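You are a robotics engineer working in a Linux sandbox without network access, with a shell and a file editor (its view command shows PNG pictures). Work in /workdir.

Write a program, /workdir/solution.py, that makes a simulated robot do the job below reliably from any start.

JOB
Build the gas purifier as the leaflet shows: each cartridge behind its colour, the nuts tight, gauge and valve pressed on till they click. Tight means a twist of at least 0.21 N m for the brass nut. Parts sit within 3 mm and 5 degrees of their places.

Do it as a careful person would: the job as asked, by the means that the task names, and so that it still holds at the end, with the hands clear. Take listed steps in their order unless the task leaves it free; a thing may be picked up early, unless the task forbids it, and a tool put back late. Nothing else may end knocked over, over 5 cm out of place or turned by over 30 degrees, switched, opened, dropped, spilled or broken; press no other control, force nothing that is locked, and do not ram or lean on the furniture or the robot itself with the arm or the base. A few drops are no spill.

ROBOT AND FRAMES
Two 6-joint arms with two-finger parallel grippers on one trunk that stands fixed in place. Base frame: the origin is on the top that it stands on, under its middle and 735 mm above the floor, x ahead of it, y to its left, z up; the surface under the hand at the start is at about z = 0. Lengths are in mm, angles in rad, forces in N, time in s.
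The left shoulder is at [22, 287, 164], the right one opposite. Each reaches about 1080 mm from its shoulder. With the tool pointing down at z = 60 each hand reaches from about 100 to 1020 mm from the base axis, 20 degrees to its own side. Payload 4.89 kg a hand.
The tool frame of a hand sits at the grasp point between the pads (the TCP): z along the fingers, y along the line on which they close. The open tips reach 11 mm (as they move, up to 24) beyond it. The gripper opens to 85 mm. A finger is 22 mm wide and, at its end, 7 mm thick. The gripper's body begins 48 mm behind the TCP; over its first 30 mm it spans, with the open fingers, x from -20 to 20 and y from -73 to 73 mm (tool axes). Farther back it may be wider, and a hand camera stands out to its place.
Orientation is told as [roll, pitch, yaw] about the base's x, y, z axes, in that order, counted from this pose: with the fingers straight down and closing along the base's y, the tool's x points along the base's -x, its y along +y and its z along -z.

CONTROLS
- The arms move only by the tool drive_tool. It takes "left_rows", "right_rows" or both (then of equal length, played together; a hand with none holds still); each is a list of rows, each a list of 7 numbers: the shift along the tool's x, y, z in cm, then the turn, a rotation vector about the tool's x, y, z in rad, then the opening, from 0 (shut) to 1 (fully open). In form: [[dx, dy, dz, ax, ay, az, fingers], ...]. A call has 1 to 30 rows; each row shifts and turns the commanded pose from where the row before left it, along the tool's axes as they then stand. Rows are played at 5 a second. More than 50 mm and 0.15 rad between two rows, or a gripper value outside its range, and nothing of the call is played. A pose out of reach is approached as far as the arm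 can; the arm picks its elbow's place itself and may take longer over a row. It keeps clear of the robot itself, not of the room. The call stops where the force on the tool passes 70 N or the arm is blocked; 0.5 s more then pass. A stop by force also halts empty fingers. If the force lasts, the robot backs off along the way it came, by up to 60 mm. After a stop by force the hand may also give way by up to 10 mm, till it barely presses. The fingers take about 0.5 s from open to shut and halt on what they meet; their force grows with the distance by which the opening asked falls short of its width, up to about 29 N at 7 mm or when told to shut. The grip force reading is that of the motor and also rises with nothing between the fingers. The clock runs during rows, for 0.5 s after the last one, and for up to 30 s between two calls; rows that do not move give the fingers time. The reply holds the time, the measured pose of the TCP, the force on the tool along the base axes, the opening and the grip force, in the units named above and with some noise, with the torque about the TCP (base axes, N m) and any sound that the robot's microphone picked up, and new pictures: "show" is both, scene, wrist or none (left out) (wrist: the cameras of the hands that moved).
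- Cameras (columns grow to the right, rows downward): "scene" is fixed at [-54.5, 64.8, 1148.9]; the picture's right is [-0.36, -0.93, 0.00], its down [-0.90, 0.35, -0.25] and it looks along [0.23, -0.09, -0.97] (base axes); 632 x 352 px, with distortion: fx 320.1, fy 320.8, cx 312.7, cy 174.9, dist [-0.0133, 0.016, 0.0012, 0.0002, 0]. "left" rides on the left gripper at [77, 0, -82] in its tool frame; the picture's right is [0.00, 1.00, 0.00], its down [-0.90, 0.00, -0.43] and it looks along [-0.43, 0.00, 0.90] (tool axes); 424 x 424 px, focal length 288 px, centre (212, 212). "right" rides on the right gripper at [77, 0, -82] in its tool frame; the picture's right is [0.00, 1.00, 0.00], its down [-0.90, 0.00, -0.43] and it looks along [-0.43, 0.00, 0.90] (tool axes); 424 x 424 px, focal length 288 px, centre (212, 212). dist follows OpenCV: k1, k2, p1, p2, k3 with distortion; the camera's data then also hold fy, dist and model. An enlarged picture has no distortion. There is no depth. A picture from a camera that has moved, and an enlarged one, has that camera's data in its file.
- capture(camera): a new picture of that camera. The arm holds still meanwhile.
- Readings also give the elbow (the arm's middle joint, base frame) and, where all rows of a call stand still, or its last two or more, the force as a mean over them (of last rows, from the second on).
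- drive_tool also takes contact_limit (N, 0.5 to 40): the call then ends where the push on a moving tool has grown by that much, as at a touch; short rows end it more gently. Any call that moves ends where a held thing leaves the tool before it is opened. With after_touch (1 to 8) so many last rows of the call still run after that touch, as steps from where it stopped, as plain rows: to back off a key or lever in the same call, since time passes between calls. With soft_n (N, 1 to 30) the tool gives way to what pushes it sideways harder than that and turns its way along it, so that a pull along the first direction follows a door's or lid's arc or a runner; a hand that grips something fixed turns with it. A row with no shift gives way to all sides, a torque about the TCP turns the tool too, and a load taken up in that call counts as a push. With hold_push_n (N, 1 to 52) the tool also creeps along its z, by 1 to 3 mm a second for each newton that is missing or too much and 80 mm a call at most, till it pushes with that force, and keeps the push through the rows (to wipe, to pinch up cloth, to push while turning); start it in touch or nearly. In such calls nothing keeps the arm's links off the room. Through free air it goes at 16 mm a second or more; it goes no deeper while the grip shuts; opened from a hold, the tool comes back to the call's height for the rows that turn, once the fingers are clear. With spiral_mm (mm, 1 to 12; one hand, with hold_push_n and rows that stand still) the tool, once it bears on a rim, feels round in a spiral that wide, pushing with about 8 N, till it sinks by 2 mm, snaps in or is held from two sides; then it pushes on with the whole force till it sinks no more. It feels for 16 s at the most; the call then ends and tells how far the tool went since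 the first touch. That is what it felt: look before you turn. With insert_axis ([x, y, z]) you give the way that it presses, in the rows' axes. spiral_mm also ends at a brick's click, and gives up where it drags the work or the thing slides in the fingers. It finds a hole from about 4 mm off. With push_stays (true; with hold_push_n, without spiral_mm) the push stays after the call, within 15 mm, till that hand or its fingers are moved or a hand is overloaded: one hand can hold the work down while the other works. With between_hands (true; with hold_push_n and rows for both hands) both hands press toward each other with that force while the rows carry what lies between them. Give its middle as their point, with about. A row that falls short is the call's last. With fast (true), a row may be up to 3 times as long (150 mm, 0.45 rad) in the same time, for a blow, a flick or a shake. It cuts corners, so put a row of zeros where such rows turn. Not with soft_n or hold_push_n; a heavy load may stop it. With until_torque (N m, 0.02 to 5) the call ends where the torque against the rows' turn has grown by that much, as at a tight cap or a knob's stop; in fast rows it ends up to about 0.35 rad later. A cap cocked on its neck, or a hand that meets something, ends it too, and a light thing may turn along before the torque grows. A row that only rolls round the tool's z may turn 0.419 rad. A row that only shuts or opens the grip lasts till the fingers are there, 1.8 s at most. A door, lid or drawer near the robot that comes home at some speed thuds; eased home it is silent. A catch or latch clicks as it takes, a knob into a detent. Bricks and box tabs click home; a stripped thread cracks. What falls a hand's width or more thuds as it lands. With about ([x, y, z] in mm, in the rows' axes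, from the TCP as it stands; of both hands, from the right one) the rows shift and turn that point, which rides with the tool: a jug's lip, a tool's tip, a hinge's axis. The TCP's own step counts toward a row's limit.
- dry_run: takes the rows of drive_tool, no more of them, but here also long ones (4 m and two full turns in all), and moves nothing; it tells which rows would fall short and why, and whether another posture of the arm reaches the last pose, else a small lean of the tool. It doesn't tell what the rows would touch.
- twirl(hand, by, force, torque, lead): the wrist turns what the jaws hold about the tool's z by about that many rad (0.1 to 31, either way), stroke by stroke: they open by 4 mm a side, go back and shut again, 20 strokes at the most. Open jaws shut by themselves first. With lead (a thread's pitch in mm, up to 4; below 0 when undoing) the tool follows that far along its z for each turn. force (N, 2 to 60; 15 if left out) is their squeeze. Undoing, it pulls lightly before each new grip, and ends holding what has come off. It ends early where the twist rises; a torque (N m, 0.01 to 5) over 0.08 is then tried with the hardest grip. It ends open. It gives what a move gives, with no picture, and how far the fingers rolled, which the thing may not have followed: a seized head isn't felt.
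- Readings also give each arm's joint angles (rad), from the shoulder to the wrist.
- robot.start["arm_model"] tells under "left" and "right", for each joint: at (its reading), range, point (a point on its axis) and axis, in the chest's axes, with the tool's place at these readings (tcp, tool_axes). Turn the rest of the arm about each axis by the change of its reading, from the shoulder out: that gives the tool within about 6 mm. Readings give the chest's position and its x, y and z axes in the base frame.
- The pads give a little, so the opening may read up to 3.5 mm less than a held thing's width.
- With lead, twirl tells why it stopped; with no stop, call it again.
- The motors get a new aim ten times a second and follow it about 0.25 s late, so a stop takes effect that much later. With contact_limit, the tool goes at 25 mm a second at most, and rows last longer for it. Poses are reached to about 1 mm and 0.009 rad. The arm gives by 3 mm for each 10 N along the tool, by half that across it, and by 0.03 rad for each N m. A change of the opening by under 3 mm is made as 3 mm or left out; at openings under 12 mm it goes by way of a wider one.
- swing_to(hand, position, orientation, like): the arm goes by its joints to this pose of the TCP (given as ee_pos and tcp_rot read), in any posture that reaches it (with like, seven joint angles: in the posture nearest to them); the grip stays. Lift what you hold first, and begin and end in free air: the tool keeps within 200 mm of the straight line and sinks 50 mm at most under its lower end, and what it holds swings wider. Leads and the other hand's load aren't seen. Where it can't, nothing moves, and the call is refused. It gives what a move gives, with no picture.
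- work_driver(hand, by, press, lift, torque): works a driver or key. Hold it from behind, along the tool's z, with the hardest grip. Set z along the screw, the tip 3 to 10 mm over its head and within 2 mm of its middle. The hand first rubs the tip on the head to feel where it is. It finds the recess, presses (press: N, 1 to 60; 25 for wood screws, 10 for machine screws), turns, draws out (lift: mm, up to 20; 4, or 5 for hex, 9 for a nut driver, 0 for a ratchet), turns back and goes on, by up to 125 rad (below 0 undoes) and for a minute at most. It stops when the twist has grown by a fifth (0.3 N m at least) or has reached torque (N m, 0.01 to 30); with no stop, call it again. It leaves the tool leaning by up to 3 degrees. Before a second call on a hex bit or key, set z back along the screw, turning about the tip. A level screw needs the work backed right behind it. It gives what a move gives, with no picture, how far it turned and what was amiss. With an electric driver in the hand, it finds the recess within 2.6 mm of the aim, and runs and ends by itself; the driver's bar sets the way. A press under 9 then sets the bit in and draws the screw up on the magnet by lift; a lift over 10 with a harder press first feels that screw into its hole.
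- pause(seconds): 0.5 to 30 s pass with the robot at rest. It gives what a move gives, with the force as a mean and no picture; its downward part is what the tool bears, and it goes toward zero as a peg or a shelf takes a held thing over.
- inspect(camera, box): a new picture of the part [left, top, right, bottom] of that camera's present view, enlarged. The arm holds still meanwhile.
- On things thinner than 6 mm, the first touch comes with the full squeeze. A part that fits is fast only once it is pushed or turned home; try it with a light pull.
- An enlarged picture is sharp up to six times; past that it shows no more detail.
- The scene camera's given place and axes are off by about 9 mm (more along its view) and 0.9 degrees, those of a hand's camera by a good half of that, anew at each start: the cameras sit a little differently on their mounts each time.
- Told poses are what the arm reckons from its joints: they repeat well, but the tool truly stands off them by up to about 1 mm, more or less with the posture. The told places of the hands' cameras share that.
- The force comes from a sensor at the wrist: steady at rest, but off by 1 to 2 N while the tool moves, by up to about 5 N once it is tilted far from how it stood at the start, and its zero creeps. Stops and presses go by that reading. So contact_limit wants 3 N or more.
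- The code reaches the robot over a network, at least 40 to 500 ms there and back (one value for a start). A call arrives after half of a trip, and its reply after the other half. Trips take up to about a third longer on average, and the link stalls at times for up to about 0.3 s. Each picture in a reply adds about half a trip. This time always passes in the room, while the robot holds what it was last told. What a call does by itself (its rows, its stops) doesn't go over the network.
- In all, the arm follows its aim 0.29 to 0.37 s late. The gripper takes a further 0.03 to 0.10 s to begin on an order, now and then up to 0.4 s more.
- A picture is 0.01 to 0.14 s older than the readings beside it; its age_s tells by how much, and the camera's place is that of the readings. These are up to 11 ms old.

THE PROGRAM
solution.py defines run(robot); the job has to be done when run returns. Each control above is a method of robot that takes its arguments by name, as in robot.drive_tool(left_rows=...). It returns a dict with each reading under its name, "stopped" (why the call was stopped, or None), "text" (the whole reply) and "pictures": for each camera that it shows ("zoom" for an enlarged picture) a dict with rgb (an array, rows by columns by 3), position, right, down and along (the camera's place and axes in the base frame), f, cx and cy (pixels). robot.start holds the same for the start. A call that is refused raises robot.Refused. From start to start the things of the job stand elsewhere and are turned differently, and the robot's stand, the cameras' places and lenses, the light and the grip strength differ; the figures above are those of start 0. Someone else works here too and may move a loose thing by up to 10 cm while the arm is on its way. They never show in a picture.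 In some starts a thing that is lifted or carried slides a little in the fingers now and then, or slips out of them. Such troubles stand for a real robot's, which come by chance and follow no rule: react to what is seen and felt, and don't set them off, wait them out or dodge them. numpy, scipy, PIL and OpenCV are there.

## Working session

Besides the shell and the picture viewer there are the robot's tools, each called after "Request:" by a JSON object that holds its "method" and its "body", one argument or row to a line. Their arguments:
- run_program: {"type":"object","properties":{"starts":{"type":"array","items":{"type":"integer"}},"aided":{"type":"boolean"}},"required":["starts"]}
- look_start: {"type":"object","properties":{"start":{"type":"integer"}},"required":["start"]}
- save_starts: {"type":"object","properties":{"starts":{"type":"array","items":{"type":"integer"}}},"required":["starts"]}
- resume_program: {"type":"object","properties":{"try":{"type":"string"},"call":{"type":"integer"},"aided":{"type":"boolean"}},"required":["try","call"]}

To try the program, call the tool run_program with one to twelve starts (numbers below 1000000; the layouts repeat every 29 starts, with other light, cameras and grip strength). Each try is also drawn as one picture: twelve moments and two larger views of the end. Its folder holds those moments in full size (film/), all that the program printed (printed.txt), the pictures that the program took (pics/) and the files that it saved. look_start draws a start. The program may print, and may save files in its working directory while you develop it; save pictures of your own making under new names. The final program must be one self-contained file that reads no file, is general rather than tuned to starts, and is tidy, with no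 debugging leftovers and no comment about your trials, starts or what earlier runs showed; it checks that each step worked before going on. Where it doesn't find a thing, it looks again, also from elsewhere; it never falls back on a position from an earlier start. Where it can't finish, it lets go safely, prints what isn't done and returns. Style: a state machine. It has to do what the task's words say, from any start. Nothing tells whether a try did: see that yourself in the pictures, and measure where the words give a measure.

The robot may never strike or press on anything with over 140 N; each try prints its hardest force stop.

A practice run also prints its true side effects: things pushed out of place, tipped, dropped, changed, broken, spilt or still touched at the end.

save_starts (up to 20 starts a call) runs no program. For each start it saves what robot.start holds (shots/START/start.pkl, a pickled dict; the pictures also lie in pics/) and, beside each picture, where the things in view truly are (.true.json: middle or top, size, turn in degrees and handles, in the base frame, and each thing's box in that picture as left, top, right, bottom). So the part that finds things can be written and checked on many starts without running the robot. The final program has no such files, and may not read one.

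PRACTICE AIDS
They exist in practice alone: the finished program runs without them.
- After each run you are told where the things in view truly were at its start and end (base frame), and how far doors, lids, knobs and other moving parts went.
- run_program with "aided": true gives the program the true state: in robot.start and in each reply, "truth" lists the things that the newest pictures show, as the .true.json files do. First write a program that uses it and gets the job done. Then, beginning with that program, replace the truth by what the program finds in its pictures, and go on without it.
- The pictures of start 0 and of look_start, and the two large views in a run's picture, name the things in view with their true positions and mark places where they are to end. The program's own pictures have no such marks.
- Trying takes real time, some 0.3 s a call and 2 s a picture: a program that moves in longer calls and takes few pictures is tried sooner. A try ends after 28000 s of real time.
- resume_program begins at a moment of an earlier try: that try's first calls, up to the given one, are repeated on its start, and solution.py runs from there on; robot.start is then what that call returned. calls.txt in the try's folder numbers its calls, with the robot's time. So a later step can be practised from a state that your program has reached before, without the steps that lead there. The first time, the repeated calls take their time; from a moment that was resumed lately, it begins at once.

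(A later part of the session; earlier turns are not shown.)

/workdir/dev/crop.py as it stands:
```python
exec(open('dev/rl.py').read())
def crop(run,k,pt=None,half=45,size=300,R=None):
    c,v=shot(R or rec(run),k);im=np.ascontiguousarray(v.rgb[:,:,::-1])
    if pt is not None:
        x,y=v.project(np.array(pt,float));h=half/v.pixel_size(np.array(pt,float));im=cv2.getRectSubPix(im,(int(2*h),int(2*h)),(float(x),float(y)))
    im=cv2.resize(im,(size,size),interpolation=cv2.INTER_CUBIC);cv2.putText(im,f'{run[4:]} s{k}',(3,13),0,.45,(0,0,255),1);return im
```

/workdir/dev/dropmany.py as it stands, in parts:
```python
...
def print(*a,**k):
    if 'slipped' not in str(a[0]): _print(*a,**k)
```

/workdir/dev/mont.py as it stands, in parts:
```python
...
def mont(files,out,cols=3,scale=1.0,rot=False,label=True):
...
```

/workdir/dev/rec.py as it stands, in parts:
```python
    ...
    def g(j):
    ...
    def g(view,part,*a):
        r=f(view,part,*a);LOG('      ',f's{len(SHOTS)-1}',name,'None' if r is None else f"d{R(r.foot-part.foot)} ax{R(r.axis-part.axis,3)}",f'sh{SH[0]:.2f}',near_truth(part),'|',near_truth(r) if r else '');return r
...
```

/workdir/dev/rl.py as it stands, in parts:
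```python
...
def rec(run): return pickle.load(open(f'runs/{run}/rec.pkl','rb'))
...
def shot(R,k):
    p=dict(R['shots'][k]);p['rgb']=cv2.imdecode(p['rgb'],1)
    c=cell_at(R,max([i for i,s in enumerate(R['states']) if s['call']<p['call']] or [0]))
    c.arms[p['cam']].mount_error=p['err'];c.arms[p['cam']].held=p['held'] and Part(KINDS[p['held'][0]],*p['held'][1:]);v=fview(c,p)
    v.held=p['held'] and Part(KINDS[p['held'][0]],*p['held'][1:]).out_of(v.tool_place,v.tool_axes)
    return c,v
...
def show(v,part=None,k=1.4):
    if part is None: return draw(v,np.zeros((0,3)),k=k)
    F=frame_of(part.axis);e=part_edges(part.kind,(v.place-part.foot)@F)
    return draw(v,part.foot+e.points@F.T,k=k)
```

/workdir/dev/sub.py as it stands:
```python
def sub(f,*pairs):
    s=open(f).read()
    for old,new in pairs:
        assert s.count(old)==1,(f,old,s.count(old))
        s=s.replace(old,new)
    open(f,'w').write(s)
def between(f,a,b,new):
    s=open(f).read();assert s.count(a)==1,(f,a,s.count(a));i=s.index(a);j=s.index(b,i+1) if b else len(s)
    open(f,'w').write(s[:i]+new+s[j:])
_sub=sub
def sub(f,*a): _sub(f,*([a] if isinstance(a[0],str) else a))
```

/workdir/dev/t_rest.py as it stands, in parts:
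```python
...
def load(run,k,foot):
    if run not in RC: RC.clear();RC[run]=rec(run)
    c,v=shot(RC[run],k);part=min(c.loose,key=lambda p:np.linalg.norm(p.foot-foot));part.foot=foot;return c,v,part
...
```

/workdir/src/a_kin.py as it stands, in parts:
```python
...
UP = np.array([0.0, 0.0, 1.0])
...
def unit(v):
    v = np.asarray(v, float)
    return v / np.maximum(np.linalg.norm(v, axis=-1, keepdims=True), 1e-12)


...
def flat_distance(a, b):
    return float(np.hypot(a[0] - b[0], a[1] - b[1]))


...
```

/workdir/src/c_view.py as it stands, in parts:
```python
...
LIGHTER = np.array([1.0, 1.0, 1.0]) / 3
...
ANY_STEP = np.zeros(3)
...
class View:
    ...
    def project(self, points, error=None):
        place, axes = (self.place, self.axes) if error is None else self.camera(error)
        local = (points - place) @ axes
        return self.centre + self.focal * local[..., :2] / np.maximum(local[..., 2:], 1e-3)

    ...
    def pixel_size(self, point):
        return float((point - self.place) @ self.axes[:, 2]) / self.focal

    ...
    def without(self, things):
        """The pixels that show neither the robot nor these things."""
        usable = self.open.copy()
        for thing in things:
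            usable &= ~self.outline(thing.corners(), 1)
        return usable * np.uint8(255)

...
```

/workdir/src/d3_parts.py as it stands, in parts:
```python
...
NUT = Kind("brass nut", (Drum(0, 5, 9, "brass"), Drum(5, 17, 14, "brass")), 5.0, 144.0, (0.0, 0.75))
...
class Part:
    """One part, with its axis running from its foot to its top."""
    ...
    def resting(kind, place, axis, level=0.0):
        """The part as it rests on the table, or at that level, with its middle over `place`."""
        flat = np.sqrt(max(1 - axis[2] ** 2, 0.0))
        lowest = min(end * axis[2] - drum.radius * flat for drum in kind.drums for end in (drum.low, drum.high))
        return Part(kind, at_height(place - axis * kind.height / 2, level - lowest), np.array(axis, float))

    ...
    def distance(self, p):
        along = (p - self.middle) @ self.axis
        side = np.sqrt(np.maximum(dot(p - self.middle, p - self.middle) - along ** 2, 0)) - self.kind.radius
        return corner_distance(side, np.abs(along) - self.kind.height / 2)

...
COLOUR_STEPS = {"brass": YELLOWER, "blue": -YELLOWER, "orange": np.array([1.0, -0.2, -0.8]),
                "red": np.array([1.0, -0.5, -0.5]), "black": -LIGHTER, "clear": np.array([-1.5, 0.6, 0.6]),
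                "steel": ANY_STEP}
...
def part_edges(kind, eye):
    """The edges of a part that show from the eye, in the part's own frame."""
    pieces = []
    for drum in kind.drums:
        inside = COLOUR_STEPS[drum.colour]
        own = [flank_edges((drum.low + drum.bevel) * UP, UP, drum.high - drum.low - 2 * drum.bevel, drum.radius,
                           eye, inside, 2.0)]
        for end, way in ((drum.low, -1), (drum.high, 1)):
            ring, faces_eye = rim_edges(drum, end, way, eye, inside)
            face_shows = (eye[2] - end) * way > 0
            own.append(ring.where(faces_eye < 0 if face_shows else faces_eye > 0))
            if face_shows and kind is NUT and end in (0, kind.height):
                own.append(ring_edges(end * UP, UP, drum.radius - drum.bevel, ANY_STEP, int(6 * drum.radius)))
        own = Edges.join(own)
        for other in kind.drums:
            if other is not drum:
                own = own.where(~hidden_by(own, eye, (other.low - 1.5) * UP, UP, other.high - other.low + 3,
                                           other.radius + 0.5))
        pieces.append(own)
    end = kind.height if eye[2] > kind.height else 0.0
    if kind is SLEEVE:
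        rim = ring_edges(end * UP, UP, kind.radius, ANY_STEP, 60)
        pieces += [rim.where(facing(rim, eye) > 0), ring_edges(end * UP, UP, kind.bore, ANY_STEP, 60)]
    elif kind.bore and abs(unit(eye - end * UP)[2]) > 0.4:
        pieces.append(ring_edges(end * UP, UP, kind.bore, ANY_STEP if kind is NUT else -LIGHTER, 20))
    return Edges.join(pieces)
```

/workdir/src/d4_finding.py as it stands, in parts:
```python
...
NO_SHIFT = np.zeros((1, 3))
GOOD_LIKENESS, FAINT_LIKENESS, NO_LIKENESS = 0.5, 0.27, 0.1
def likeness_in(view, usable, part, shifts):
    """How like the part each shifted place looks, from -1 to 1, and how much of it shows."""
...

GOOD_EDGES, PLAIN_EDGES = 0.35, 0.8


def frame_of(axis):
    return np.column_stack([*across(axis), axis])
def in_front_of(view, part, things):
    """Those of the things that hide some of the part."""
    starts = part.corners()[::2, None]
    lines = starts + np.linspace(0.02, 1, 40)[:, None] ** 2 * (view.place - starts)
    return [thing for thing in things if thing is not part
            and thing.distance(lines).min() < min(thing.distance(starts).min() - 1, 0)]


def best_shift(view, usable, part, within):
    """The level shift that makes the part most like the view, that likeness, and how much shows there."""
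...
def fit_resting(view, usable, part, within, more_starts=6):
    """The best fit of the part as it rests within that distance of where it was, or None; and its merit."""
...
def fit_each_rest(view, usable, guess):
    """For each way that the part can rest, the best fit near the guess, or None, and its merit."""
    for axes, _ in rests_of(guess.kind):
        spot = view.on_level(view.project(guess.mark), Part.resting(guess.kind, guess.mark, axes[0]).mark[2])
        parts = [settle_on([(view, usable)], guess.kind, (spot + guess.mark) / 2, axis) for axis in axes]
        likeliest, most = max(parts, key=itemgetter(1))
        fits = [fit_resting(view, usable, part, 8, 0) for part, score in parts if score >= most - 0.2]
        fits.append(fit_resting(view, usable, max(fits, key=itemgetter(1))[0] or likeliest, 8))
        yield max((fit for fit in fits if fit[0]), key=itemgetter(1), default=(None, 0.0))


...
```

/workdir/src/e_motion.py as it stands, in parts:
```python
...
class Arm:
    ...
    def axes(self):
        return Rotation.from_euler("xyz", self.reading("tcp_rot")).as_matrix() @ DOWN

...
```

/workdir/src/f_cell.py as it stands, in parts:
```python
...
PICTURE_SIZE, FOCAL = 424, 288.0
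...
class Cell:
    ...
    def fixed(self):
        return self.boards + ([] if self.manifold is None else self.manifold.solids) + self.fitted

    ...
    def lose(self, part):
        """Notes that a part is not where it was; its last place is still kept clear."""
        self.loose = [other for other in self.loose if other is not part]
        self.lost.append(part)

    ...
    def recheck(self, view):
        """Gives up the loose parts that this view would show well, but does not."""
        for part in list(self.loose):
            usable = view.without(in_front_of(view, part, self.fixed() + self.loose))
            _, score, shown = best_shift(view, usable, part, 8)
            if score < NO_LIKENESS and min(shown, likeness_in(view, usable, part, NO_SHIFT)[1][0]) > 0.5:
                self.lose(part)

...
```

```bash
cd /workdir; grep -v "^ \{6,\}s[0-9]\|feel" runs/039_start220/log.txt | tail -32 | cut -c1-330; echo; grep -n -A14 "DROP nut" runs/039_start227/log.txt | cut -c1-300 | head -30; grep -n -B12 -A12 "does not come tight" runs/039_start227/log.txt | cut -c1-300 | head -60
```

```text
305 t604 s90 grasp>CARRY cpu0 lid[-0.2, -0.0, 26.6][-0.002, 0.0, -1.0] open 49.6
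317 t619 s91 carry>ALIGN cpu0 lid[-0.4, 0.0, 26.7][0.004, 0.0, -1.0] open 49.6
319 t623 s92 align>LOWER cpu0 
320 t625 s92 lower>RELEASE cpu0 lid[303.7, 59.3, 123.5] F[0.2, -0.1, 0.9]
322 t629 s93 release>VERIFY cpu0 
324 t632 s93 verify>CHOOSE cpu0 
326 t634 s94 choose>APPROACH cpu1 #13 lid[127.6, -216.4, 0.0] right park 0.52 pick z[-0.17, -0.17, -0.97] r32/28 -> (0.0, 0.0)
326 t634 s94 approach>GRASP cpu1 lid[128.7, -216.3, 0.0]
331 t640 s96 grasp>CARRY cpu0 lid[-3.6, -0.0, 26.8][0.244, 0.0, -0.97] open 50.0
   DROP lid 26 [277.4, -56.5, 236.2]
337 t649 carry TROUBLE the lid slipped out of the fingers
340 t654 s97 recover>CHOOSE cpu0 
342 t656 s97 choose>SEARCH cpu0 
342 t656 s97 search>CHOOSE cpu0 target [277.0, -56.0, 25.0] guesses [] missing ['lid']
      truth [('lid', [276.0, -62.0, 41.0], 180), ('gauge', [348.0, -236.0, 18.0], 0)]
344 t658 s98 choose>SEARCH cpu0 
344 t658 s98 search>CHOOSE cpu1 target [277.0, -56.0, 25.0] guesses [] missing ['lid']
      truth [('lid', [276.0, -62.0, 41.0], 180), ('gauge', [348.0, -236.0, 18.0], 0)]
346 t662 s99 choose>SCAN cpu0 
346 t662 s99 scan>EXAMINE cpu6 target [279.0, -20.0, 30.0] guesses ['lid[275.3, -62.9, 51.0][0.0, 0.0, -1.0]', 'lid[274.8, -58.9, 57.8][-0.985, -0.093, -0.146]'] missing ['lid']
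353 t676 s102 examine>CHOOSE cpu5 found lid[274.8, -62.7, 50.7][-0.0, -0.0, -1.0] err [-1.2, -0.7, -0.8] tilt 180
359 t692 s105 choose>APPROACH cpu1 #17 lid[116.5, -299.5, 0.0] right park 0.52 pick z[-0.0, -0.48, -0.88] r10/25 -> (0.0, 0.0)
359 t692 s105 approach>GRASP cpu1 lid[117.6, -299.3, 0.0]
364 t706 s107 grasp>CARRY cpu0 lid[-8.5, 0.0, 25.5][0.485, -0.0, -0.875] open 49.6
373 t718 s108 carry>ALIGN cpu0 lid[-8.5, 0.0, 25.5][0.485, 0.0, -0.875] open 49.6
375 t721 s109 align>LOWER cpu0 
377 t723 s109 lower>RELEASE cpu0 lid[303.4, -20.3, 123.3] F[-0.3, 0.0, 0.0]
379 t728 s110 release>VERIFY cpu0 
381 t731 s110 verify>CHOOSE cpu0 
383 t732 s111 choose>WITHDRAW cpu88 
383 t732 s111 withdraw>DONE cpu0 
rss 292 cpu 284

305:   DROP nut 15 [303.6, -343.7, 210.3]
306-624 t1436 carry TROUBLE the brass nut slipped out of the fingers
307-627 t1441 s165 recover>CHOOSE cpu0 
308-628 t1442 s165 choose>SEARCH cpu0 
309-628 t1442 s165 search>CHOOSE cpu0 target [304.0, -344.0, 25.0] guesses [] missing ['brass nut']
310-      truth [('nut', [486.0, -371.0, 9.0], 180), ('gauge', [463.0, -395.0, 18.0], 0)]
311-630 t1444 s166 choose>SEARCH cpu0 
312-630 t1444 s166 search>EXAMINE cpu0 target [304.0, -344.0, 25.0] guesses ['nut[484.0, -368.0, 0.0]'] missing ['brass nut']
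313-      truth [('nut', [486.0, -371.0, 9.0], 180), ('gauge', [463.0, -395.0, 18.0], 0)]
314-632 t1447 s167 examine>CHOOSE cpu9 found nut[483.8, -367.7, 0.0] err [-2.2, 3.3, -0.5] tilt 180
315-636 t1455 s169 choose>APPROACH cpu29 #37 nut[483.8, -367.7, 0.0] right park 0.50 pick z[0.0, 0.0, -1.0] r6/34 -> (0.0, -80.0)
316-636 t1455 s169 approach>CHOOSE cpu0 nut[483.8, -367.7, 0.0] lost ['gauge[451.5, -385.0, 0.0]']
317-639 t1492 s170 choose>SEARCH cpu0 
318-639 t1492 s170 search>EXAMINE cpu0 target [452.0, -385.0, 25.0] guesses ['gauge[463.5, -393.0, 0.0]'] missing ['gauge']
319-      truth [('nut', [486.0, -371.0, 9.0], 180), ('gauge', [463.0, -395.0, 18.0], 0)]
361-     712 drive_tool 1683.6 stopped in row 10 (right hand): it sank and bears again, or is held from two sides; the commanded pose is now the measured one ['the right tool went since the first touch: [-2.6, 1.9, -10.1]']
362-       feel True nut[250.8, -298.4, 143.8] [0.4, 1.2, 0.1]
363-       s199 measure_held d[-0.0, 0.0, 0.2] ax[0.012, -0.007, 0.0] sh1.0 err [-3.1, 2.6, -0.8] tilt 180 | err [-3.1, 2.6, -0.6] tilt 180
364-709 t1677 s198 lower>THREAD cpu1 nut[250.8, -298.4, 143.9] F[0.4, 1.2, 0.1]
365-715 t1686 s200 thread>TIGHTEN cpu0 nut[256.0, -298.2, 144.8][-0.039, -0.005, 0.999] F[16.5, 2.6, -1.2]
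366-     723 twirl 1719.9  ['fingers rolled: 3.142', 'strokes: 3']
367-     725 twirl 1780.3  ['fingers rolled: 15.708', 'strokes: 6']
368-     730 twirl 1846.4  ['fingers rolled: 15.708', 'strokes: 6']
369-     733 twirl 1887.1  ['fingers rolled: 9.425', 'strokes: 4']
370-     738 twirl 1930.3  ['fingers rolled: 9.425', 'strokes: 4']
371-     743 twirl 1972.9  ['fingers rolled: 9.425', 'strokes: 4']
372-     748 twirl 2015.2  ['fingers rolled: 9.425', 'strokes: 4']
373:722 t1697 tighten TROUBLE the nut does not come tight
374-752 t2019 s200 recover>RELEASE cpu0 
375-752 t2019 s200 release>VERIFY cpu0 
376-       s200 measure_seated d[-0.1, 0.2, -3.8] ax[0.0, 0.0, 0.0] sh0.76 err [-0.2, 0.4, -1.7] tilt 180 | err [-0.2, 0.6, -5.5] tilt 180
377-       s201 measure_seated d[-0.3, 0.1, -4.2] ax[0.0, 0.0, 0.0] sh0.64 err [-0.2, 0.4, -1.7] tilt 180 | err [-0.4, 0.5, -5.8] tilt 180
378-       s202 measure_seated d[0.0, 0.4, -3.9] ax[0.0, 0.0, 0.0] sh0.83 err [-0.2, 0.4, -1.7] tilt 180 | err [-0.1, 0.8, -5.6] tilt 180
379-754 t2021 s200 verify>LOWER cpu1 
380-       feel True nut[253.8, -300.1, 140.5] [0.2, 1.1, -0.2]
381-       s204 measure_held d[0.1, -0.0, -0.1] ax[-0.003, 0.002, -0.0] sh1.0 err [-0.3, -0.1, -4.0] tilt 180 | err [-0.2, -0.1, -4.1] tilt 180
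382-768 t2041 s204 lower>THREAD cpu1 nut[253.9, -300.2, 140.4] F[0.2, 1.1, -0.2]
383-770 t2042 thread TROUBLE the nut does not catch the thread
384-801 t2077 s205 recover>CARRY cpu0 
385-       s205 measure_held d[-0.0, -0.0, 0.0] ax[-0.003, -0.002, 0.0] sh1.0 err [-0.3, -0.4, -3.4] tilt 180 | err [-0.3, -0.4, -3.4] tilt 180
```

View /workdir/runs/039_start221/film.png

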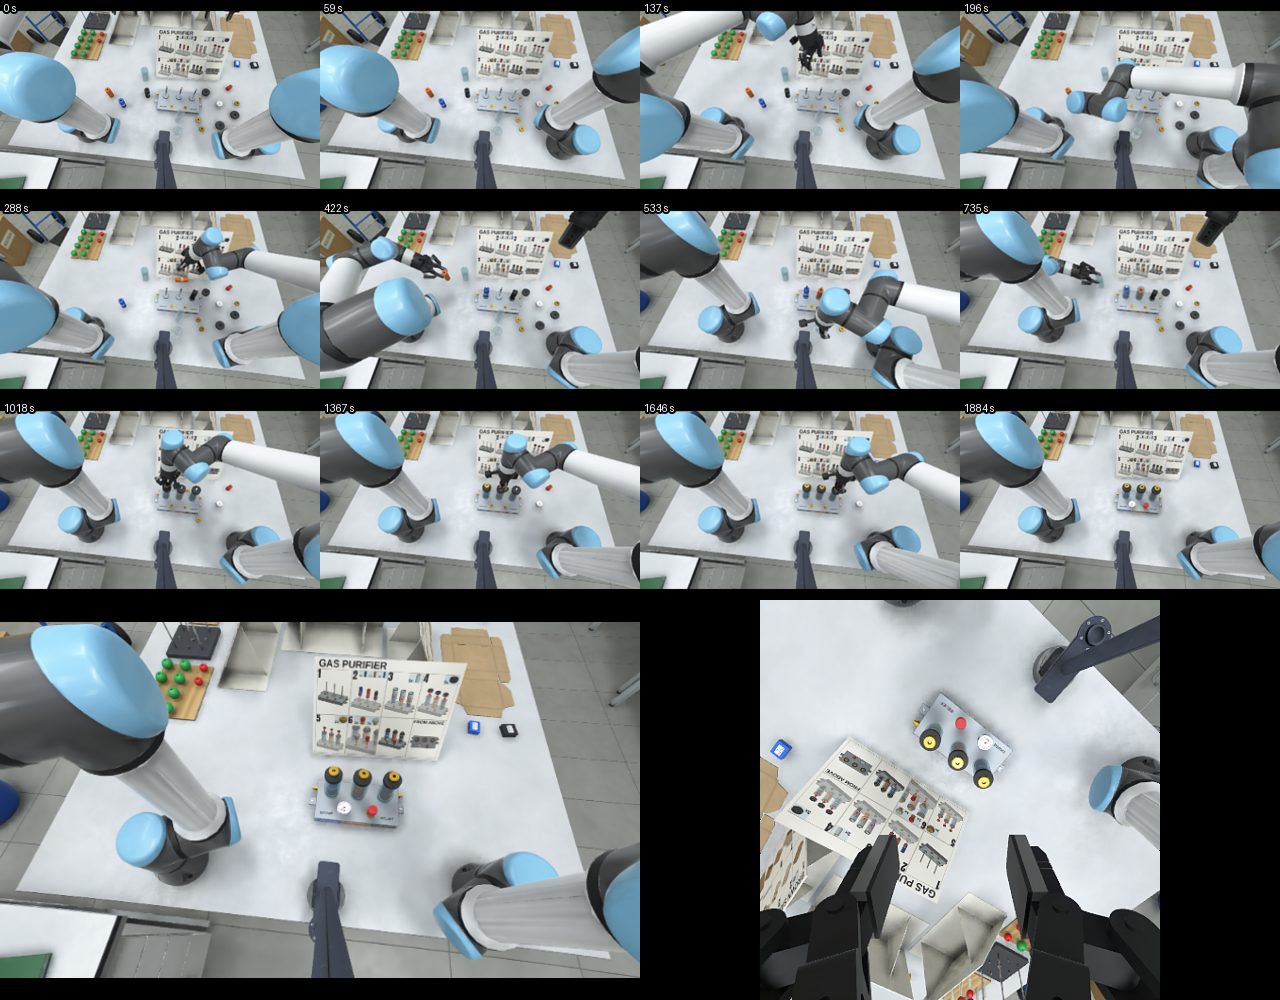

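```bash
cd /workdir && sed -n 320,362p runs/039_start227/log.txt | cut -c1-260; echo ...; sed -n 385,420p runs/039_start227/log.txt | cut -c1-260; ls runs/035_start23 runs/033_start23 runs/038_start23
```

```text
641 t1494 s171 examine>CHOOSE cpu9 found gauge[463.6, -393.6, 0.0] err [0.6, 1.4, 0.0] tilt 0
645 t1501 s173 choose>APPROACH cpu7 #39 nut[483.8, -367.7, 0.0] right park 0.50 pick z[0.0, 0.0, -1.0] r7/30 -> (0.0, -80.0)
645 t1501 s173 approach>CHOOSE cpu0 nut[483.8, -367.7, 0.0] lost ['gauge[463.6, -393.6, 0.0]']
648 t1522 s174 choose>SEARCH cpu0 
648 t1522 s174 search>EXAMINE cpu0 target [464.0, -394.0, 25.0] guesses ['gauge[465.0, -393.0, 0.0]'] missing ['gauge']
      truth [('nut', [486.0, -371.0, 9.0], 180), ('gauge', [463.0, -395.0, 18.0], 0)]
650 t1523 s175 examine>CHOOSE cpu7 found gauge[462.7, -393.7, 0.0] err [-0.3, 1.3, 0.0] tilt 0
654 t1530 s177 choose>APPROACH cpu5 #41 nut[483.8, -367.7, 0.0] right park 0.50 pick z[0.0, 0.0, -1.0] r7/30 -> (0.0, -80.0)
654 t1530 s177 approach>CHOOSE cpu0 nut[483.8, -367.7, 0.0] lost ['gauge[462.7, -393.7, 0.0]']
657 t1546 s178 choose>SEARCH cpu0 
657 t1546 s178 search>EXAMINE cpu0 target [463.0, -394.0, 25.0] guesses ['gauge[464.0, -394.0, 0.0]'] missing ['gauge']
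      truth [('nut', [486.0, -371.0, 9.0], 180), ('gauge', [463.0, -395.0, 18.0], 0)]
659 t1548 s179 examine>CHOOSE cpu16 found gauge[463.6, -393.6, 0.0] err [0.6, 1.4, 0.0] tilt 0
665 t1566 s182 choose>APPROACH cpu5 #43 nut[483.8, -367.7, 0.0] right park 0.50 pick z[0.0, 0.0, -1.0] r7/30 -> (0.0, -80.0)
665 t1566 s182 approach>CHOOSE cpu0 nut[483.8, -367.7, 0.0] lost ['gauge[463.6, -393.6, 0.0]']
668 t1587 s183 choose>SEARCH cpu0 
668 t1587 s183 search>EXAMINE cpu0 target [464.0, -394.0, 25.0] guesses ['gauge[462.5, -394.0, 0.0]'] missing ['gauge']
      truth [('nut', [486.0, -371.0, 9.0], 180), ('gauge', [463.0, -395.0, 18.0], 0)]
670 t1589 s184 examine>CHOOSE cpu6 found gauge[462.9, -393.9, 0.0] err [-0.1, 1.1, 0.0] tilt 0
674 t1595 s186 choose>APPROACH cpu5 #45 nut[483.8, -367.7, 0.0] right park 0.50 pick z[0.0, 0.0, -1.0] r7/25 -> (0.0, -80.0)
674 t1595 s186 approach>CHOOSE cpu0 nut[483.8, -367.7, 0.0] lost ['gauge[462.9, -393.9, 0.0]']
677 t1611 s187 choose>SEARCH cpu0 
677 t1611 s187 search>EXAMINE cpu0 target [463.0, -394.0, 25.0] guesses ['gauge[463.5, -393.0, 0.0]'] missing ['gauge']
      truth [('nut', [486.0, -371.0, 9.0], 180), ('gauge', [463.0, -395.0, 18.0], 0)]
679 t1613 s188 examine>CHOOSE cpu6 found gauge[462.7, -394.2, 0.0] err [-0.3, 0.8, 0.0] tilt 0
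683 t1618 s190 choose>APPROACH cpu5 #47 nut[483.8, -367.7, 0.0] right park 0.50 pick z[0.0, 0.0, -1.0] r7/30 -> (0.0, -80.0)
683 t1618 s190 approach>CHOOSE cpu0 nut[483.8, -367.7, 0.0] lost ['gauge[462.7, -394.2, 0.0]']
686 t1632 s191 choose>SEARCH cpu0 
686 t1632 s191 search>EXAMINE cpu0 target [463.0, -394.0, 25.0] guesses ['gauge[463.5, -393.0, 0.0]'] missing ['gauge']
      truth [('nut', [486.0, -371.0, 9.0], 180), ('gauge', [463.0, -395.0, 18.0], 0)]
688 t1635 s192 examine>CHOOSE cpu6 found gauge[463.4, -394.3, 0.0] err [0.4, 0.7, 0.0] tilt 0
692 t1642 s194 choose>APPROACH cpu5 #49 nut[483.8, -367.7, 0.0] right park 0.50 pick z[0.0, 0.0, -1.0] r7/25 -> (0.0, -80.0)
       s194 measure_resting d[0.6, -4.6, 0.0] ax[0.0, 0.0, 0.0] sh0.40 err [-2.2, 3.3, -0.5] tilt 180 | err [-1.6, -1.3, -0.5] tilt 180
       s195 measure_resting d[-0.8, -1.0, 0.0] ax[0.0, 0.0, 0.0] sh0.32 err [-1.6, -1.3, -0.5] tilt 180 | err [-2.5, -2.3, -0.5] tilt 180
692 t1642 s194 approach>GRASP cpu1 nut[483.5, -373.3, 0.0]
697 t1661 s196 grasp>CARRY cpu0 nut[0.3, 0.0, 27.3][-0.002, -0.0, -1.0] open 28.0
       s197 measure_held d[-0.0, 0.0, 0.0] ax[0.005, -0.003, -0.0] sh1.0 err [-3.7, 2.8, 0.2] tilt 179 | err [-3.7, 2.8, 0.2] tilt 179
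703 t1668 s197 carry>ALIGN cpu0 nut[0.3, 0.0, 27.3][-0.007, 0.0, -1.0] open 28.0
705 t1673 s198 align>LOWER cpu0 
       feel True nut[253.2, -300.4, 154.0] [0.6, 0.7, 0.0]
       s198 measure_held d[-0.0, 0.0, 0.1] ax[0.011, -0.006, 0.0] sh1.0 err [-2.8, 1.7, -0.5] tilt 180 | err [-2.8, 1.7, -0.4] tilt 180
     712 drive_tool 1683.6 stopped in row 10 (right hand): it sank and bears again, or is held from two sides; the commanded pose is now the measured one ['the right tool went since the first touch: [-2.6, 1.9, -10.1]']
       feel True nut[250.8, -298.4, 143.8] [0.4, 1.2, 0.1]
...
       s205 measure_held d[-0.0, -0.0, 0.0] ax[-0.003, -0.002, 0.0] sh1.0 err [-0.3, -0.4, -3.4] tilt 180 | err [-0.3, -0.4, -3.4] tilt 180
802 t2079 s205 carry>SET_DOWN cpu1 nut[0.0, 0.0, 27.3][0.002, 0.0, -1.0] open 27.6
       feel True nut[360.3, -420.4, -3.6] [0.8, 0.9, -0.1]
804 t2081 s206 set_down>CHOOSE cpu0 
808 t2090 s206 choose>APPROACH cpu0 #50 nut[360.3, -420.4, 0.0] right park 0.50 pick z[0.0, 0.0, -1.0] r40/40 -> (0.0, -80.0)
       s206 measure_resting d[1.4, 1.5, 0.0] ax[0.0, 0.0, 0.0] sh0.55 err [0.3, 0.6, -0.5] tilt 180 | err [1.7, 2.1, -0.5] tilt 180
       s207 measure_resting d[-0.9, -1.5, 17.0] ax[-0.0, 0.0, -2.0] sh0.31 err [1.7, 2.1, -0.5] tilt 180 | err [0.8, 0.6, -0.5] tilt 180
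808 t2090 s206 approach>CHOOSE cpu6 nut[360.8, -420.4, 17.0][0.0, 0.0, -1.0] lost []
814 t2101 s208 choose>APPROACH cpu1 #51 nut[360.8, -420.4, 17.0][0.0, 0.0, -1.0] right park 0.50 pick z[-0.22, -0.82, -0.52] r14/34 -> nut[360.0, -411.5, 14.0][-0.0, -1.0, 0.0]
       s208 measure_resting d[-0.4, 0.5, 0.0] ax[0.0, 0.0, 0.0] sh0.36 err [0.8, 0.6, -0.5] tilt 180 | err [0.5, 1.0, -0.5] tilt 180
       s209 measure_resting d[0.0, -0.1, 0.0] ax[0.0, 0.0, 0.0] sh0.38 err [0.5, 1.0, -0.5] tilt 180 | err [0.5, 1.0, -0.5] tilt 180
814 t2101 s208 approach>GRASP cpu1 nut[360.5, -420.0, 17.0][0.0, 0.0, -1.0]
820 t2113 s210 grasp>CARRY cpu0 nut[1.4, 0.0, 17.6][-0.85, -0.0, 0.527] open 27.6
       s211 measure_held d[0.0, -0.1, 0.0] ax[-0.0, 0.0, 0.007] sh1.0 err [-0.1, 0.2, 0.5] tilt 90 | err [-0.1, 0.2, 0.6] tilt 90
828 t2123 s211 carry>SET_DOWN cpu1 nut[1.3, 0.0, 17.7][-0.854, 0.0, 0.521] open 27.6
       feel True nut[360.7, -411.5, 14.3][-0.002, -1.0, 0.0] [2.7, 0.3, 1.1]
830 t2129 s212 set_down>CHOOSE cpu0 
834 t2138 s212 choose>APPROACH cpu1 #52 nut[360.7, -411.5, 14.0][-0.0, -1.0, 0.0] right park 0.50 pick z[0.0, 0.0, -1.0] r40/31 -> nut[355.8, -412.6, 14.0][0.5, -0.866, 0.0]
       s212 measure_resting d[-1.7, 0.1, 0.0] ax[0.048, 0.001, 0.0] sh0.39 err [1.7, 0.0, 0.0] tilt 90 | err [0.4, 0.1, 0.0] tilt 90
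       s213 measure_resting d[0.6, -0.1, 0.0] ax[-0.065, -0.001, 0.0] sh0.80 err [0.4, 0.1, 0.0] tilt 90 | err [0.4, 0.0, 0.0] tilt 90
834 t2138 s212 approach>GRASP cpu1 nut[359.6, -411.5, 14.0][-0.017, -1.0, 0.0]
839 t2144 s214 grasp>CARRY cpu0 nut[11.4, -0.0, 23.2][-1.0, -0.0, -0.0] open 27.6
       s215 measure_held d[0.1, -0.1, -0.2] ax[-0.0, 0.0, 0.001] sh1.0 err [-0.0, 0.3, 0.4] tilt 90 | err [0.0, 0.2, 0.2] tilt 90
851 t2157 s215 carry>SET_DOWN cpu0 nut[11.3, 0.0, 23.4][-1.0, 0.0, -0.001] open 27.6
       feel True nut[356.0, -412.6, 13.9][0.498, -0.867, -0.006] [0.8, 1.2, 0.4]
853 t2160 s216 set_down>CHOOSE cpu0 
857 t2168 s216 choose>APPROACH cpu1 #53 nut[356.0, -412.6, 14.0][0.5, -0.866, 0.0] right park 0.50 pick z[-0.26, 0.45, -0.85] r17/15 -> nut[380.0, -360.0, 0.0]
       s216 measure_resting d[-2.7, -1.6, 0.0] ax[0.016, 0.009, 0.0] sh0.68 err [3.2, 2.1, 0.0] tilt 90 | err [0.7, 0.5, 0.0] tilt 90
       s217 measure_resting d[0.0, 0.4, 0.0] ax[-0.012, -0.007, 0.0] sh0.25 err [0.7, 0.5, 0.0] tilt 90 | err [0.6, 0.8, 0.0] tilt 90
857 t2168 s216 approach>GRASP cpu4 nut[353.3, -413.9, 14.0][0.504, -0.864, 0.0]
863 t2180 s218 grasp>CARRY cpu0 nut[-14.0, 0.0, 26.2][0.855, -0.0, -0.519] open 27.6
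       s219 measure_held d[0.0, -0.0, -0.0] ax[-0.0, 0.001, 0.0] sh1.0 err [0.3, 0.9, -0.4] tilt 1 | err [0.3, 0.8, -0.4] tilt 1
869 t2192 s219 carry>SET_DOWN cpu1 nut[-14.0, 0.0, 26.2][0.854, 0.0, -0.521] open 27.6
       feel True nut[380.6, -359.9, -0.2] [3.4, -0.3, 1.1]
871 t2196 s220 set_down>CHOOSE cpu0 
875 t2205 s220 choose>APPROACH cpu0 #54 nut[380.6, -359.9, 0.0] right park 0.50 pick z[0.0, 0.0, -1.0] r40/30 -> (0.0, -80.0)
runs/033_start23:
pics

runs/035_start23:
calls.txt
film
film.png
log.txt
pics
printed.txt
rec.pkl
solution.py

runs/038_start23:
pics
```

```bash
cd /workdir && cat > dev/t_re.py <<'E'
exec(open('dev/crop.py').read())
R=rec('039_start227');ims=[]
for k in (169,173,177,182,186,190,194):
    c,v=shot(R,k);g=min(c.loose+c.lost,key=lambda p:flat_distance(p.foot,(463,-394)));others=c.fixed()+c.loose
    us=v.without(in_front_of(v,g,others));sh,sc,shown=best_shift(v,us,g,8);t=time.time();f,m=fit_resting(v,us,g,8)
    print(k,g.kind.name,g.foot.round(),round(sc,2),round(shown,2),f and f.foot.round(1),round(m,2),round(time.time()-t,1));ims.append(crop('039_start227',k,g.middle,60,300,R))
for k in (168,195,207): ims.append(crop('039_start227',k,(485,-371,9) if k<200 else (360,-420,9),30,300,R))
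mont(ims,'v/a.png',5)
E
python3 dev/t_re.py
```

```text
169 gauge [ 452. -385.    0.] -0.01 1.0 None 0.55 0.5
173 gauge [ 464. -394.    0.] 0.07 1.0 [ 462.  -393.6    0. ] 0.57 0.4
177 gauge [ 463. -394.    0.] 0.1 1.0 [ 462.3 -393.6    0. ] 0.6 0.4
182 gauge [ 464. -394.    0.] 0.09 1.0 [ 463.6 -394.4    0. ] 0.6 0.4
186 gauge [ 463. -394.    0.] 0.09 1.0 [ 462.3 -393.6    0. ] 0.56 0.4
190 gauge [ 463. -394.    0.] 0.1 1.0 [ 463.5 -394.2    0. ] 0.65 0.4
194 gauge [ 463. -394.    0.] 0.1 1.0 [ 465. -391.    0.] 0.57 0.4
```

View /workdir/v/a.png

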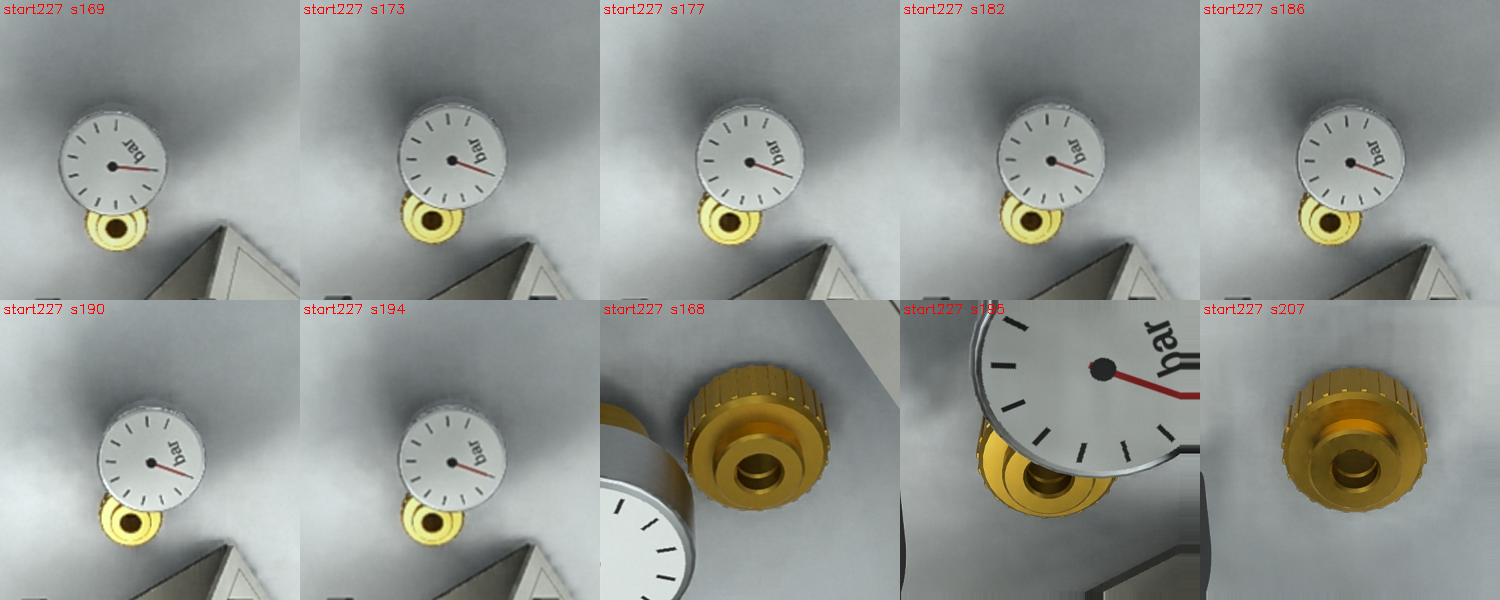

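```bash
cd /workdir && python3 - <<'E'
exec(open('dev/sub.py').read())
sub('src/f_cell.py','''            if score < NO_LIKENESS and min(shown, likeness_in(view, usable, part, NO_SHIFT)[1][0]) > 0.5:
                self.lose(part)''','''            in_sight = min(shown, likeness_in(view, usable, part, NO_SHIFT)[1][0]) > 0.5
            if in_sight and score < NO_LIKENESS and fit_resting(view, usable, part, 8)[0] is None:
                self.lose(part)''')
E
cat > dev/b_nut.py <<'E'
exec(open('dev/crop.py').read())
import collections
if not os.path.exists('/tmp/nuts.pkl'):
    L=[];cnt=collections.Counter()
    for f in sorted(glob.glob('runs/*/rec.pkl')):
        run=f.split('/')[1]
        if int(run[:3])<24: continue
        try: R=rec(run)
        except Exception: continue
        if not R.get('states'): continue
        for k,p in enumerate(R['shots']):
            if p['tag'] not in('examine','approach') or p['f']<1.5*FOCAL or not p['truth']: continue
            T=[t for t in p['truth'] if t['name']=='brass nut' and 'centre' in t and t['centre'][2]<20]
            if not T: continue
            try: c,v=shot(R,k)
            except Exception as e: continue
            t=min(T,key=lambda t:np.linalg.norm(v.project(np.array(t['centre']))-v.size/2))
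            if np.linalg.norm(v.project(np.array(t['centre']))-v.size/2)>60: continue
            cl='up' if t['tilt']<10 else 'inv' if t['tilt']>170 else 'ly'
            cnt[cl]+=1;L.append((run,k,cl,t['centre'],p['tag']))
    pickle.dump(L,open('/tmp/nuts.pkl','wb'));print(cnt)
L=pickle.load(open('/tmp/nuts.pkl','rb'))
rng=np.random.default_rng(0);S=[x for x in L if x[2]=='inv'][:45]+[[x for x in L if x[2]=='up'][i] for i in rng.permutation(sum(x[2]=='up' for x in L))[:45]]
S.sort();last=None;out=[]
for run,k,cl,ce,tag in S:
    if run!=last: R=rec(run);last=run
    c,v=shot(R,k);ce=np.array(ce);others=[p for p in c.fixed()+c.loose if p.distance(ce)>0]
    m=[]
    for ax in (UP,-UP):
        g=Part.resting(NUT,ce,ax);us=v.without(in_front_of(v,g,others));m.append(fit_resting(v,us,g,8)[1])
    out.append((cl,*np.round(m,2),run,k,tag))
for cl in('up','inv'):
    A=np.array([o[1:3] for o in out if o[0]==cl]);r=A[:,0]/A[:,1] if cl=='up' else A[:,1]/A[:,0]
    print(cl,len(A),'true merit',np.percentile(A[:,int(cl=='inv')],[0,10,50,90]).round(2),'ratio',np.sort(r).round(2)[:16],np.median(r).round(2))
E
time python3 dev/b_nut.py
```

```text
Counter({'up': 293, 'ly': 32, 'inv': 30})
up 45 true merit [0.66 0.75 0.9  1.01] ratio [1.75 1.89 1.93 1.94 1.98 2.09 2.14 2.17 2.2  2.2  2.24 2.26 2.31 2.33
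 2.4  2.4 ] 2.46
inv 30 true merit [0.58 0.62 0.76 0.81] ratio [0.62 0.81 0.84 0.84 0.85 0.86 0.87 0.89 0.92 0.93 0.93 0.93 0.94 0.99
 0.99 1.07] 1.03
real	1m51.962s
user	1m43.706s
sys	0m6.621s
```

```bash
cd /workdir && cp -r src /tmp/src_bak_3 && python3 - <<'E'
exec(open('dev/sub.py').read())
sub('src/d3_parts.py',('''        inside = COLOUR_STEPS[drum.colour]
        own = [''','''        against_itself = kind is NUT and drum.radius < kind.radius and unit(eye - drum.high * UP)[2] < -0.6
        inside = ANY_STEP if against_itself else COLOUR_STEPS[drum.colour]
        own = ['''),('''            if face_shows and kind is NUT and end in (0, kind.height):''','''            if face_shows and kind is NUT:'''),
('''ANY_STEP if kind is NUT else -LIGHTER, 20))''','''ANY_STEP if kind is NUT else -LIGHTER, 60 if kind is NUT else 20))'''))
E
time python3 dev/b_nut.py
```

```text
up 45 true merit [0.62 0.73 0.92 1.03] ratio [1.5  1.55 1.65 1.7  1.74 1.76 1.84 1.85 1.9  2.   2.05 2.09 2.14 2.15
 2.15 2.16] 2.26
inv 30 true merit [0.62 0.68 0.87 0.96] ratio [0.89 0.97 0.97 0.98 0.99 1.   1.01 1.02 1.13 1.15 1.18 1.21 1.25 1.25
 1.25 1.33] 1.29
real	1m4.294s
user	1m2.867s
sys	0m1.091s
```

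```bash
cd /workdir && cat >> dev/b_nut.py <<'E'
ims=[]
for o in sorted((o for o in out if o[0]=='inv'),key=lambda o:o[2]/o[1])[:8:2]+sorted((o for o in out if o[0]=='up'),key=lambda o:o[1]/o[2])[:2]:
    print(o);run,k=o[3:5];c,v=shot(rec(run),k);ce=np.array(next(x[3] for x in S if x[:2]==(run,k)));others=[p for p in c.fixed()+c.loose if p.distance(ce)>0]
    for ax in (UP,-UP):
        g=Part.resting(NUT,ce,ax);f=fit_resting(v,v.without(in_front_of(v,g,others)),g,8)[0];im=show(v,f,2);x,y=(v.project(ce)*2).astype(int);h=int(44/v.pixel_size(ce))
        ims.append(cv2.resize(cv2.getRectSubPix(im,(2*h,2*h),(float(x),float(y))),(330,330)))
mont(ims,'v/a.png',4)
E
python3 dev/b_nut.py
```

```text
up 45 true merit [0.62 0.73 0.92 1.03] ratio [1.5  1.55 1.65 1.7  1.74 1.76 1.84 1.85 1.9  2.   2.05 2.09 2.14 2.15
 2.15 2.16] 2.26
inv 30 true merit [0.62 0.68 0.87 0.96] ratio [0.89 0.97 0.97 0.98 0.99 1.   1.01 1.02 1.13 1.15 1.18 1.21 1.25 1.25
 1.25 1.33] 1.29
('inv', np.float64(0.7), np.float64(0.62), '032_start12', 179, 'examine')
('inv', np.float64(0.7), np.float64(0.68), '032_start12', 77, 'approach')
('inv', np.float64(0.8), np.float64(0.79), '032_start12', 186, 'examine')
('inv', np.float64(0.71), np.float64(0.72), '032_start12', 198, 'examine')
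('up', np.float64(0.72), np.float64(0.48), '026_start4', 89, 'approach')
('up', np.float64(0.62), np.float64(0.4), '026_start20', 104, 'approach')
```

View /workdir/v/a.png

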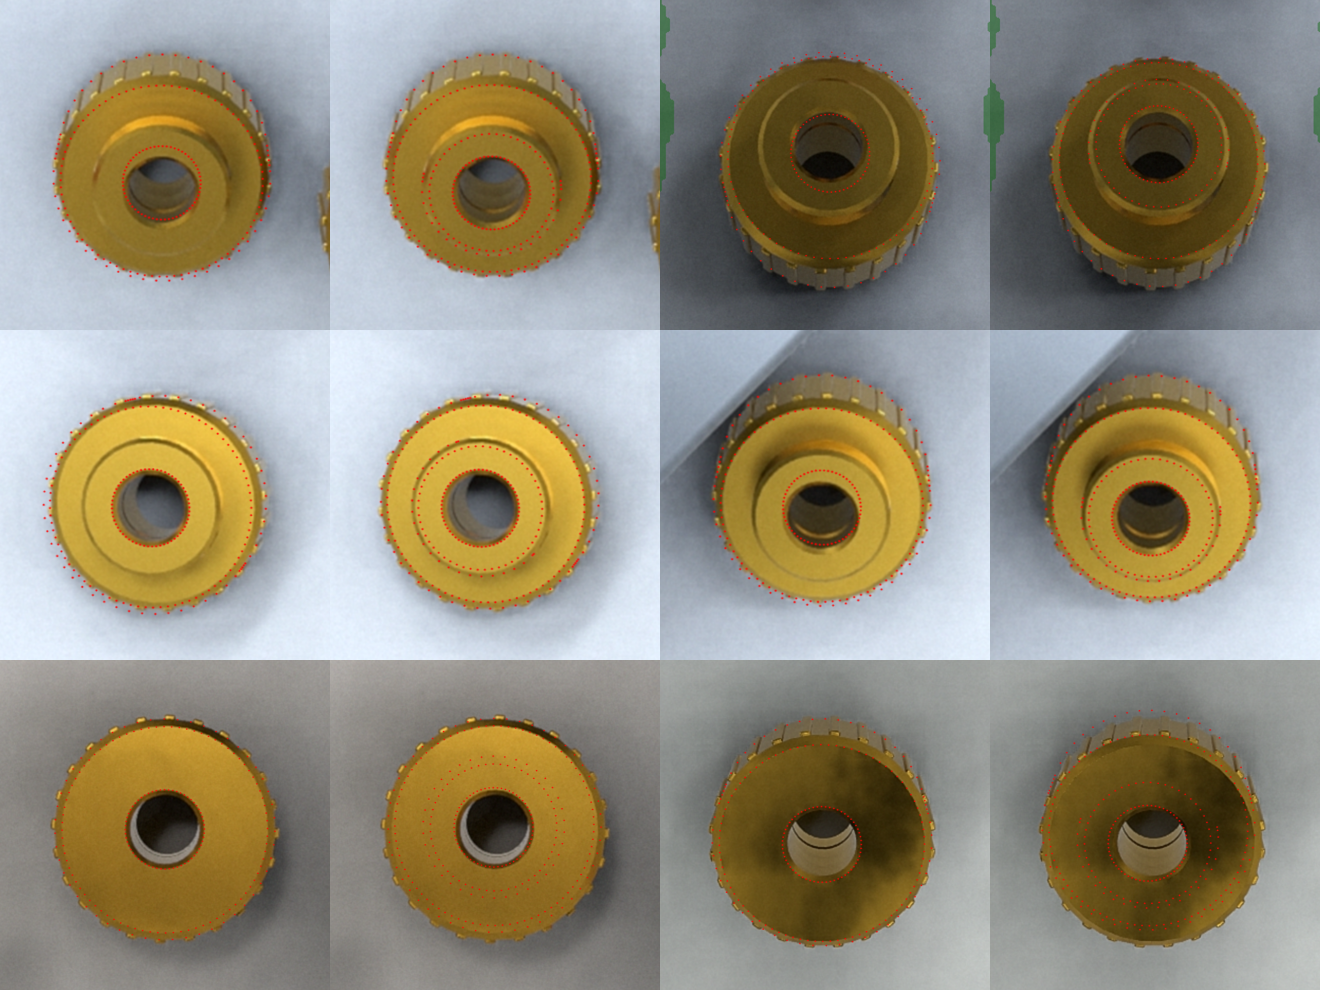

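```bash
cd /workdir && python3 - <<'E'
exec(open('dev/sub.py').read())
sub('src/d4_finding.py',('''        yield max((fit for fit in fits if fit[0]), key=itemgetter(1), default=(None, 0.0))
''','''        part, merit = max((fit for fit in fits if fit[0]), key=itemgetter(1), default=(None, 0.0))
        yield part, merit * (FAINT_COLLAR if guess.kind is NUT and axes[0][2] == -1 else 1.0)
'''),('''GOOD_EDGES, PLAIN_EDGES = 0.35, 0.8
''','''GOOD_EDGES, PLAIN_EDGES = 0.35, 0.8
# The collar of an upturned nut shows only faintly against the nut's own brass; its edges count for more.
FAINT_COLLAR = 1.28
'''))
E
cat > dev/b_nut2.py <<'E'
exec(open('dev/crop.py').read())
L=pickle.load(open('/tmp/nuts.pkl','rb'));rng=np.random.default_rng(1)
S=sorted([x for x in L if x[2]!='up']+[[x for x in L if x[2]=='up'][i] for i in rng.permutation(sum(x[2]=='up' for x in L))[:20]])
half=int(sys.argv[1]);S=S[:len(S)//2] if half else S[len(S)//2:];last=None
for run,k,cl,ce,tag in S:
    if run!=last: R=rec(run);last=run
    c,v=shot(R,k);ce=np.array(ce);others=[p for p in c.fixed()+c.loose if p.distance(ce)>0];g=Part.resting(NUT,ce,UP)
    m=np.array([x[1] for x in fit_each_rest(v,v.without(in_front_of(v,g,others)),g)]);own={'up':m[0],'inv':m[3],'ly':m[1:3].max()}
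    print(cl,round(own[cl]/max(1e-3,*[x for n,x in own.items() if n!=cl]),2),m.round(2),run,k)
E
(python3 dev/b_nut2.py 0 > /tmp/n0.txt & python3 dev/b_nut2.py 1 > /tmp/n1.txt; wait); for c in up inv ly; do cat /tmp/n0.txt /tmp/n1.txt | grep "^$c" | sort -k2 -n | head -7; done
```

```text
up 1.26 [0.71 0.56 0.51 0.51] 030_start25 100
up 1.28 [0.75 0.58 0.58 0.56] 031_start0 114
up 1.39 [0.82 0.59 0.47 0.  ] 030_start28 88
up 1.5 [0.87 0.58 0.46 0.  ] 024_start9 103
up 1.53 [0.88 0.58 0.46 0.51] 030_start6 90
up 1.56 [0.87 0.56 0.49 0.  ] 031_start3 108
up 1.57 [0.96 0.61 0.55 0.61] 026_start0 102
inv 1.14 [0.7  0.49 0.6  0.79] 032_start12 179
inv 1.22 [0.71 0.6  0.53 0.86] 032_start12 77
inv 1.26 [0.8  0.52 0.55 1.01] 032_start12 186
inv 1.26 [0.9  0.47 0.49 1.13] 032_start21 197
inv 1.28 [0.63 0.54 0.55 0.81] 032_start12 164
inv 1.29 [0.93 0.66 0.72 1.2 ] 039_start227 195
inv 1.31 [0.71 0.5  0.57 0.93] 032_start12 198
ly 1.16 [0.   0.69 0.43 0.59] 032_start14 141
ly 1.21 [0.   0.86 0.54 0.71] 039_start227 213
ly 1.22 [0.39 0.81 0.49 0.66] 031_start27 127
ly 1.26 [0.41 0.82 0.5  0.65] 031_start27 155
ly 1.27 [0.41 0.81 0.49 0.64] 032_start21 148
ly 1.27 [0.46 0.82 0.78 0.65] 032_start0 42
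ly 1.28 [0.   0.82 0.5  0.64] 032_start21 152
```

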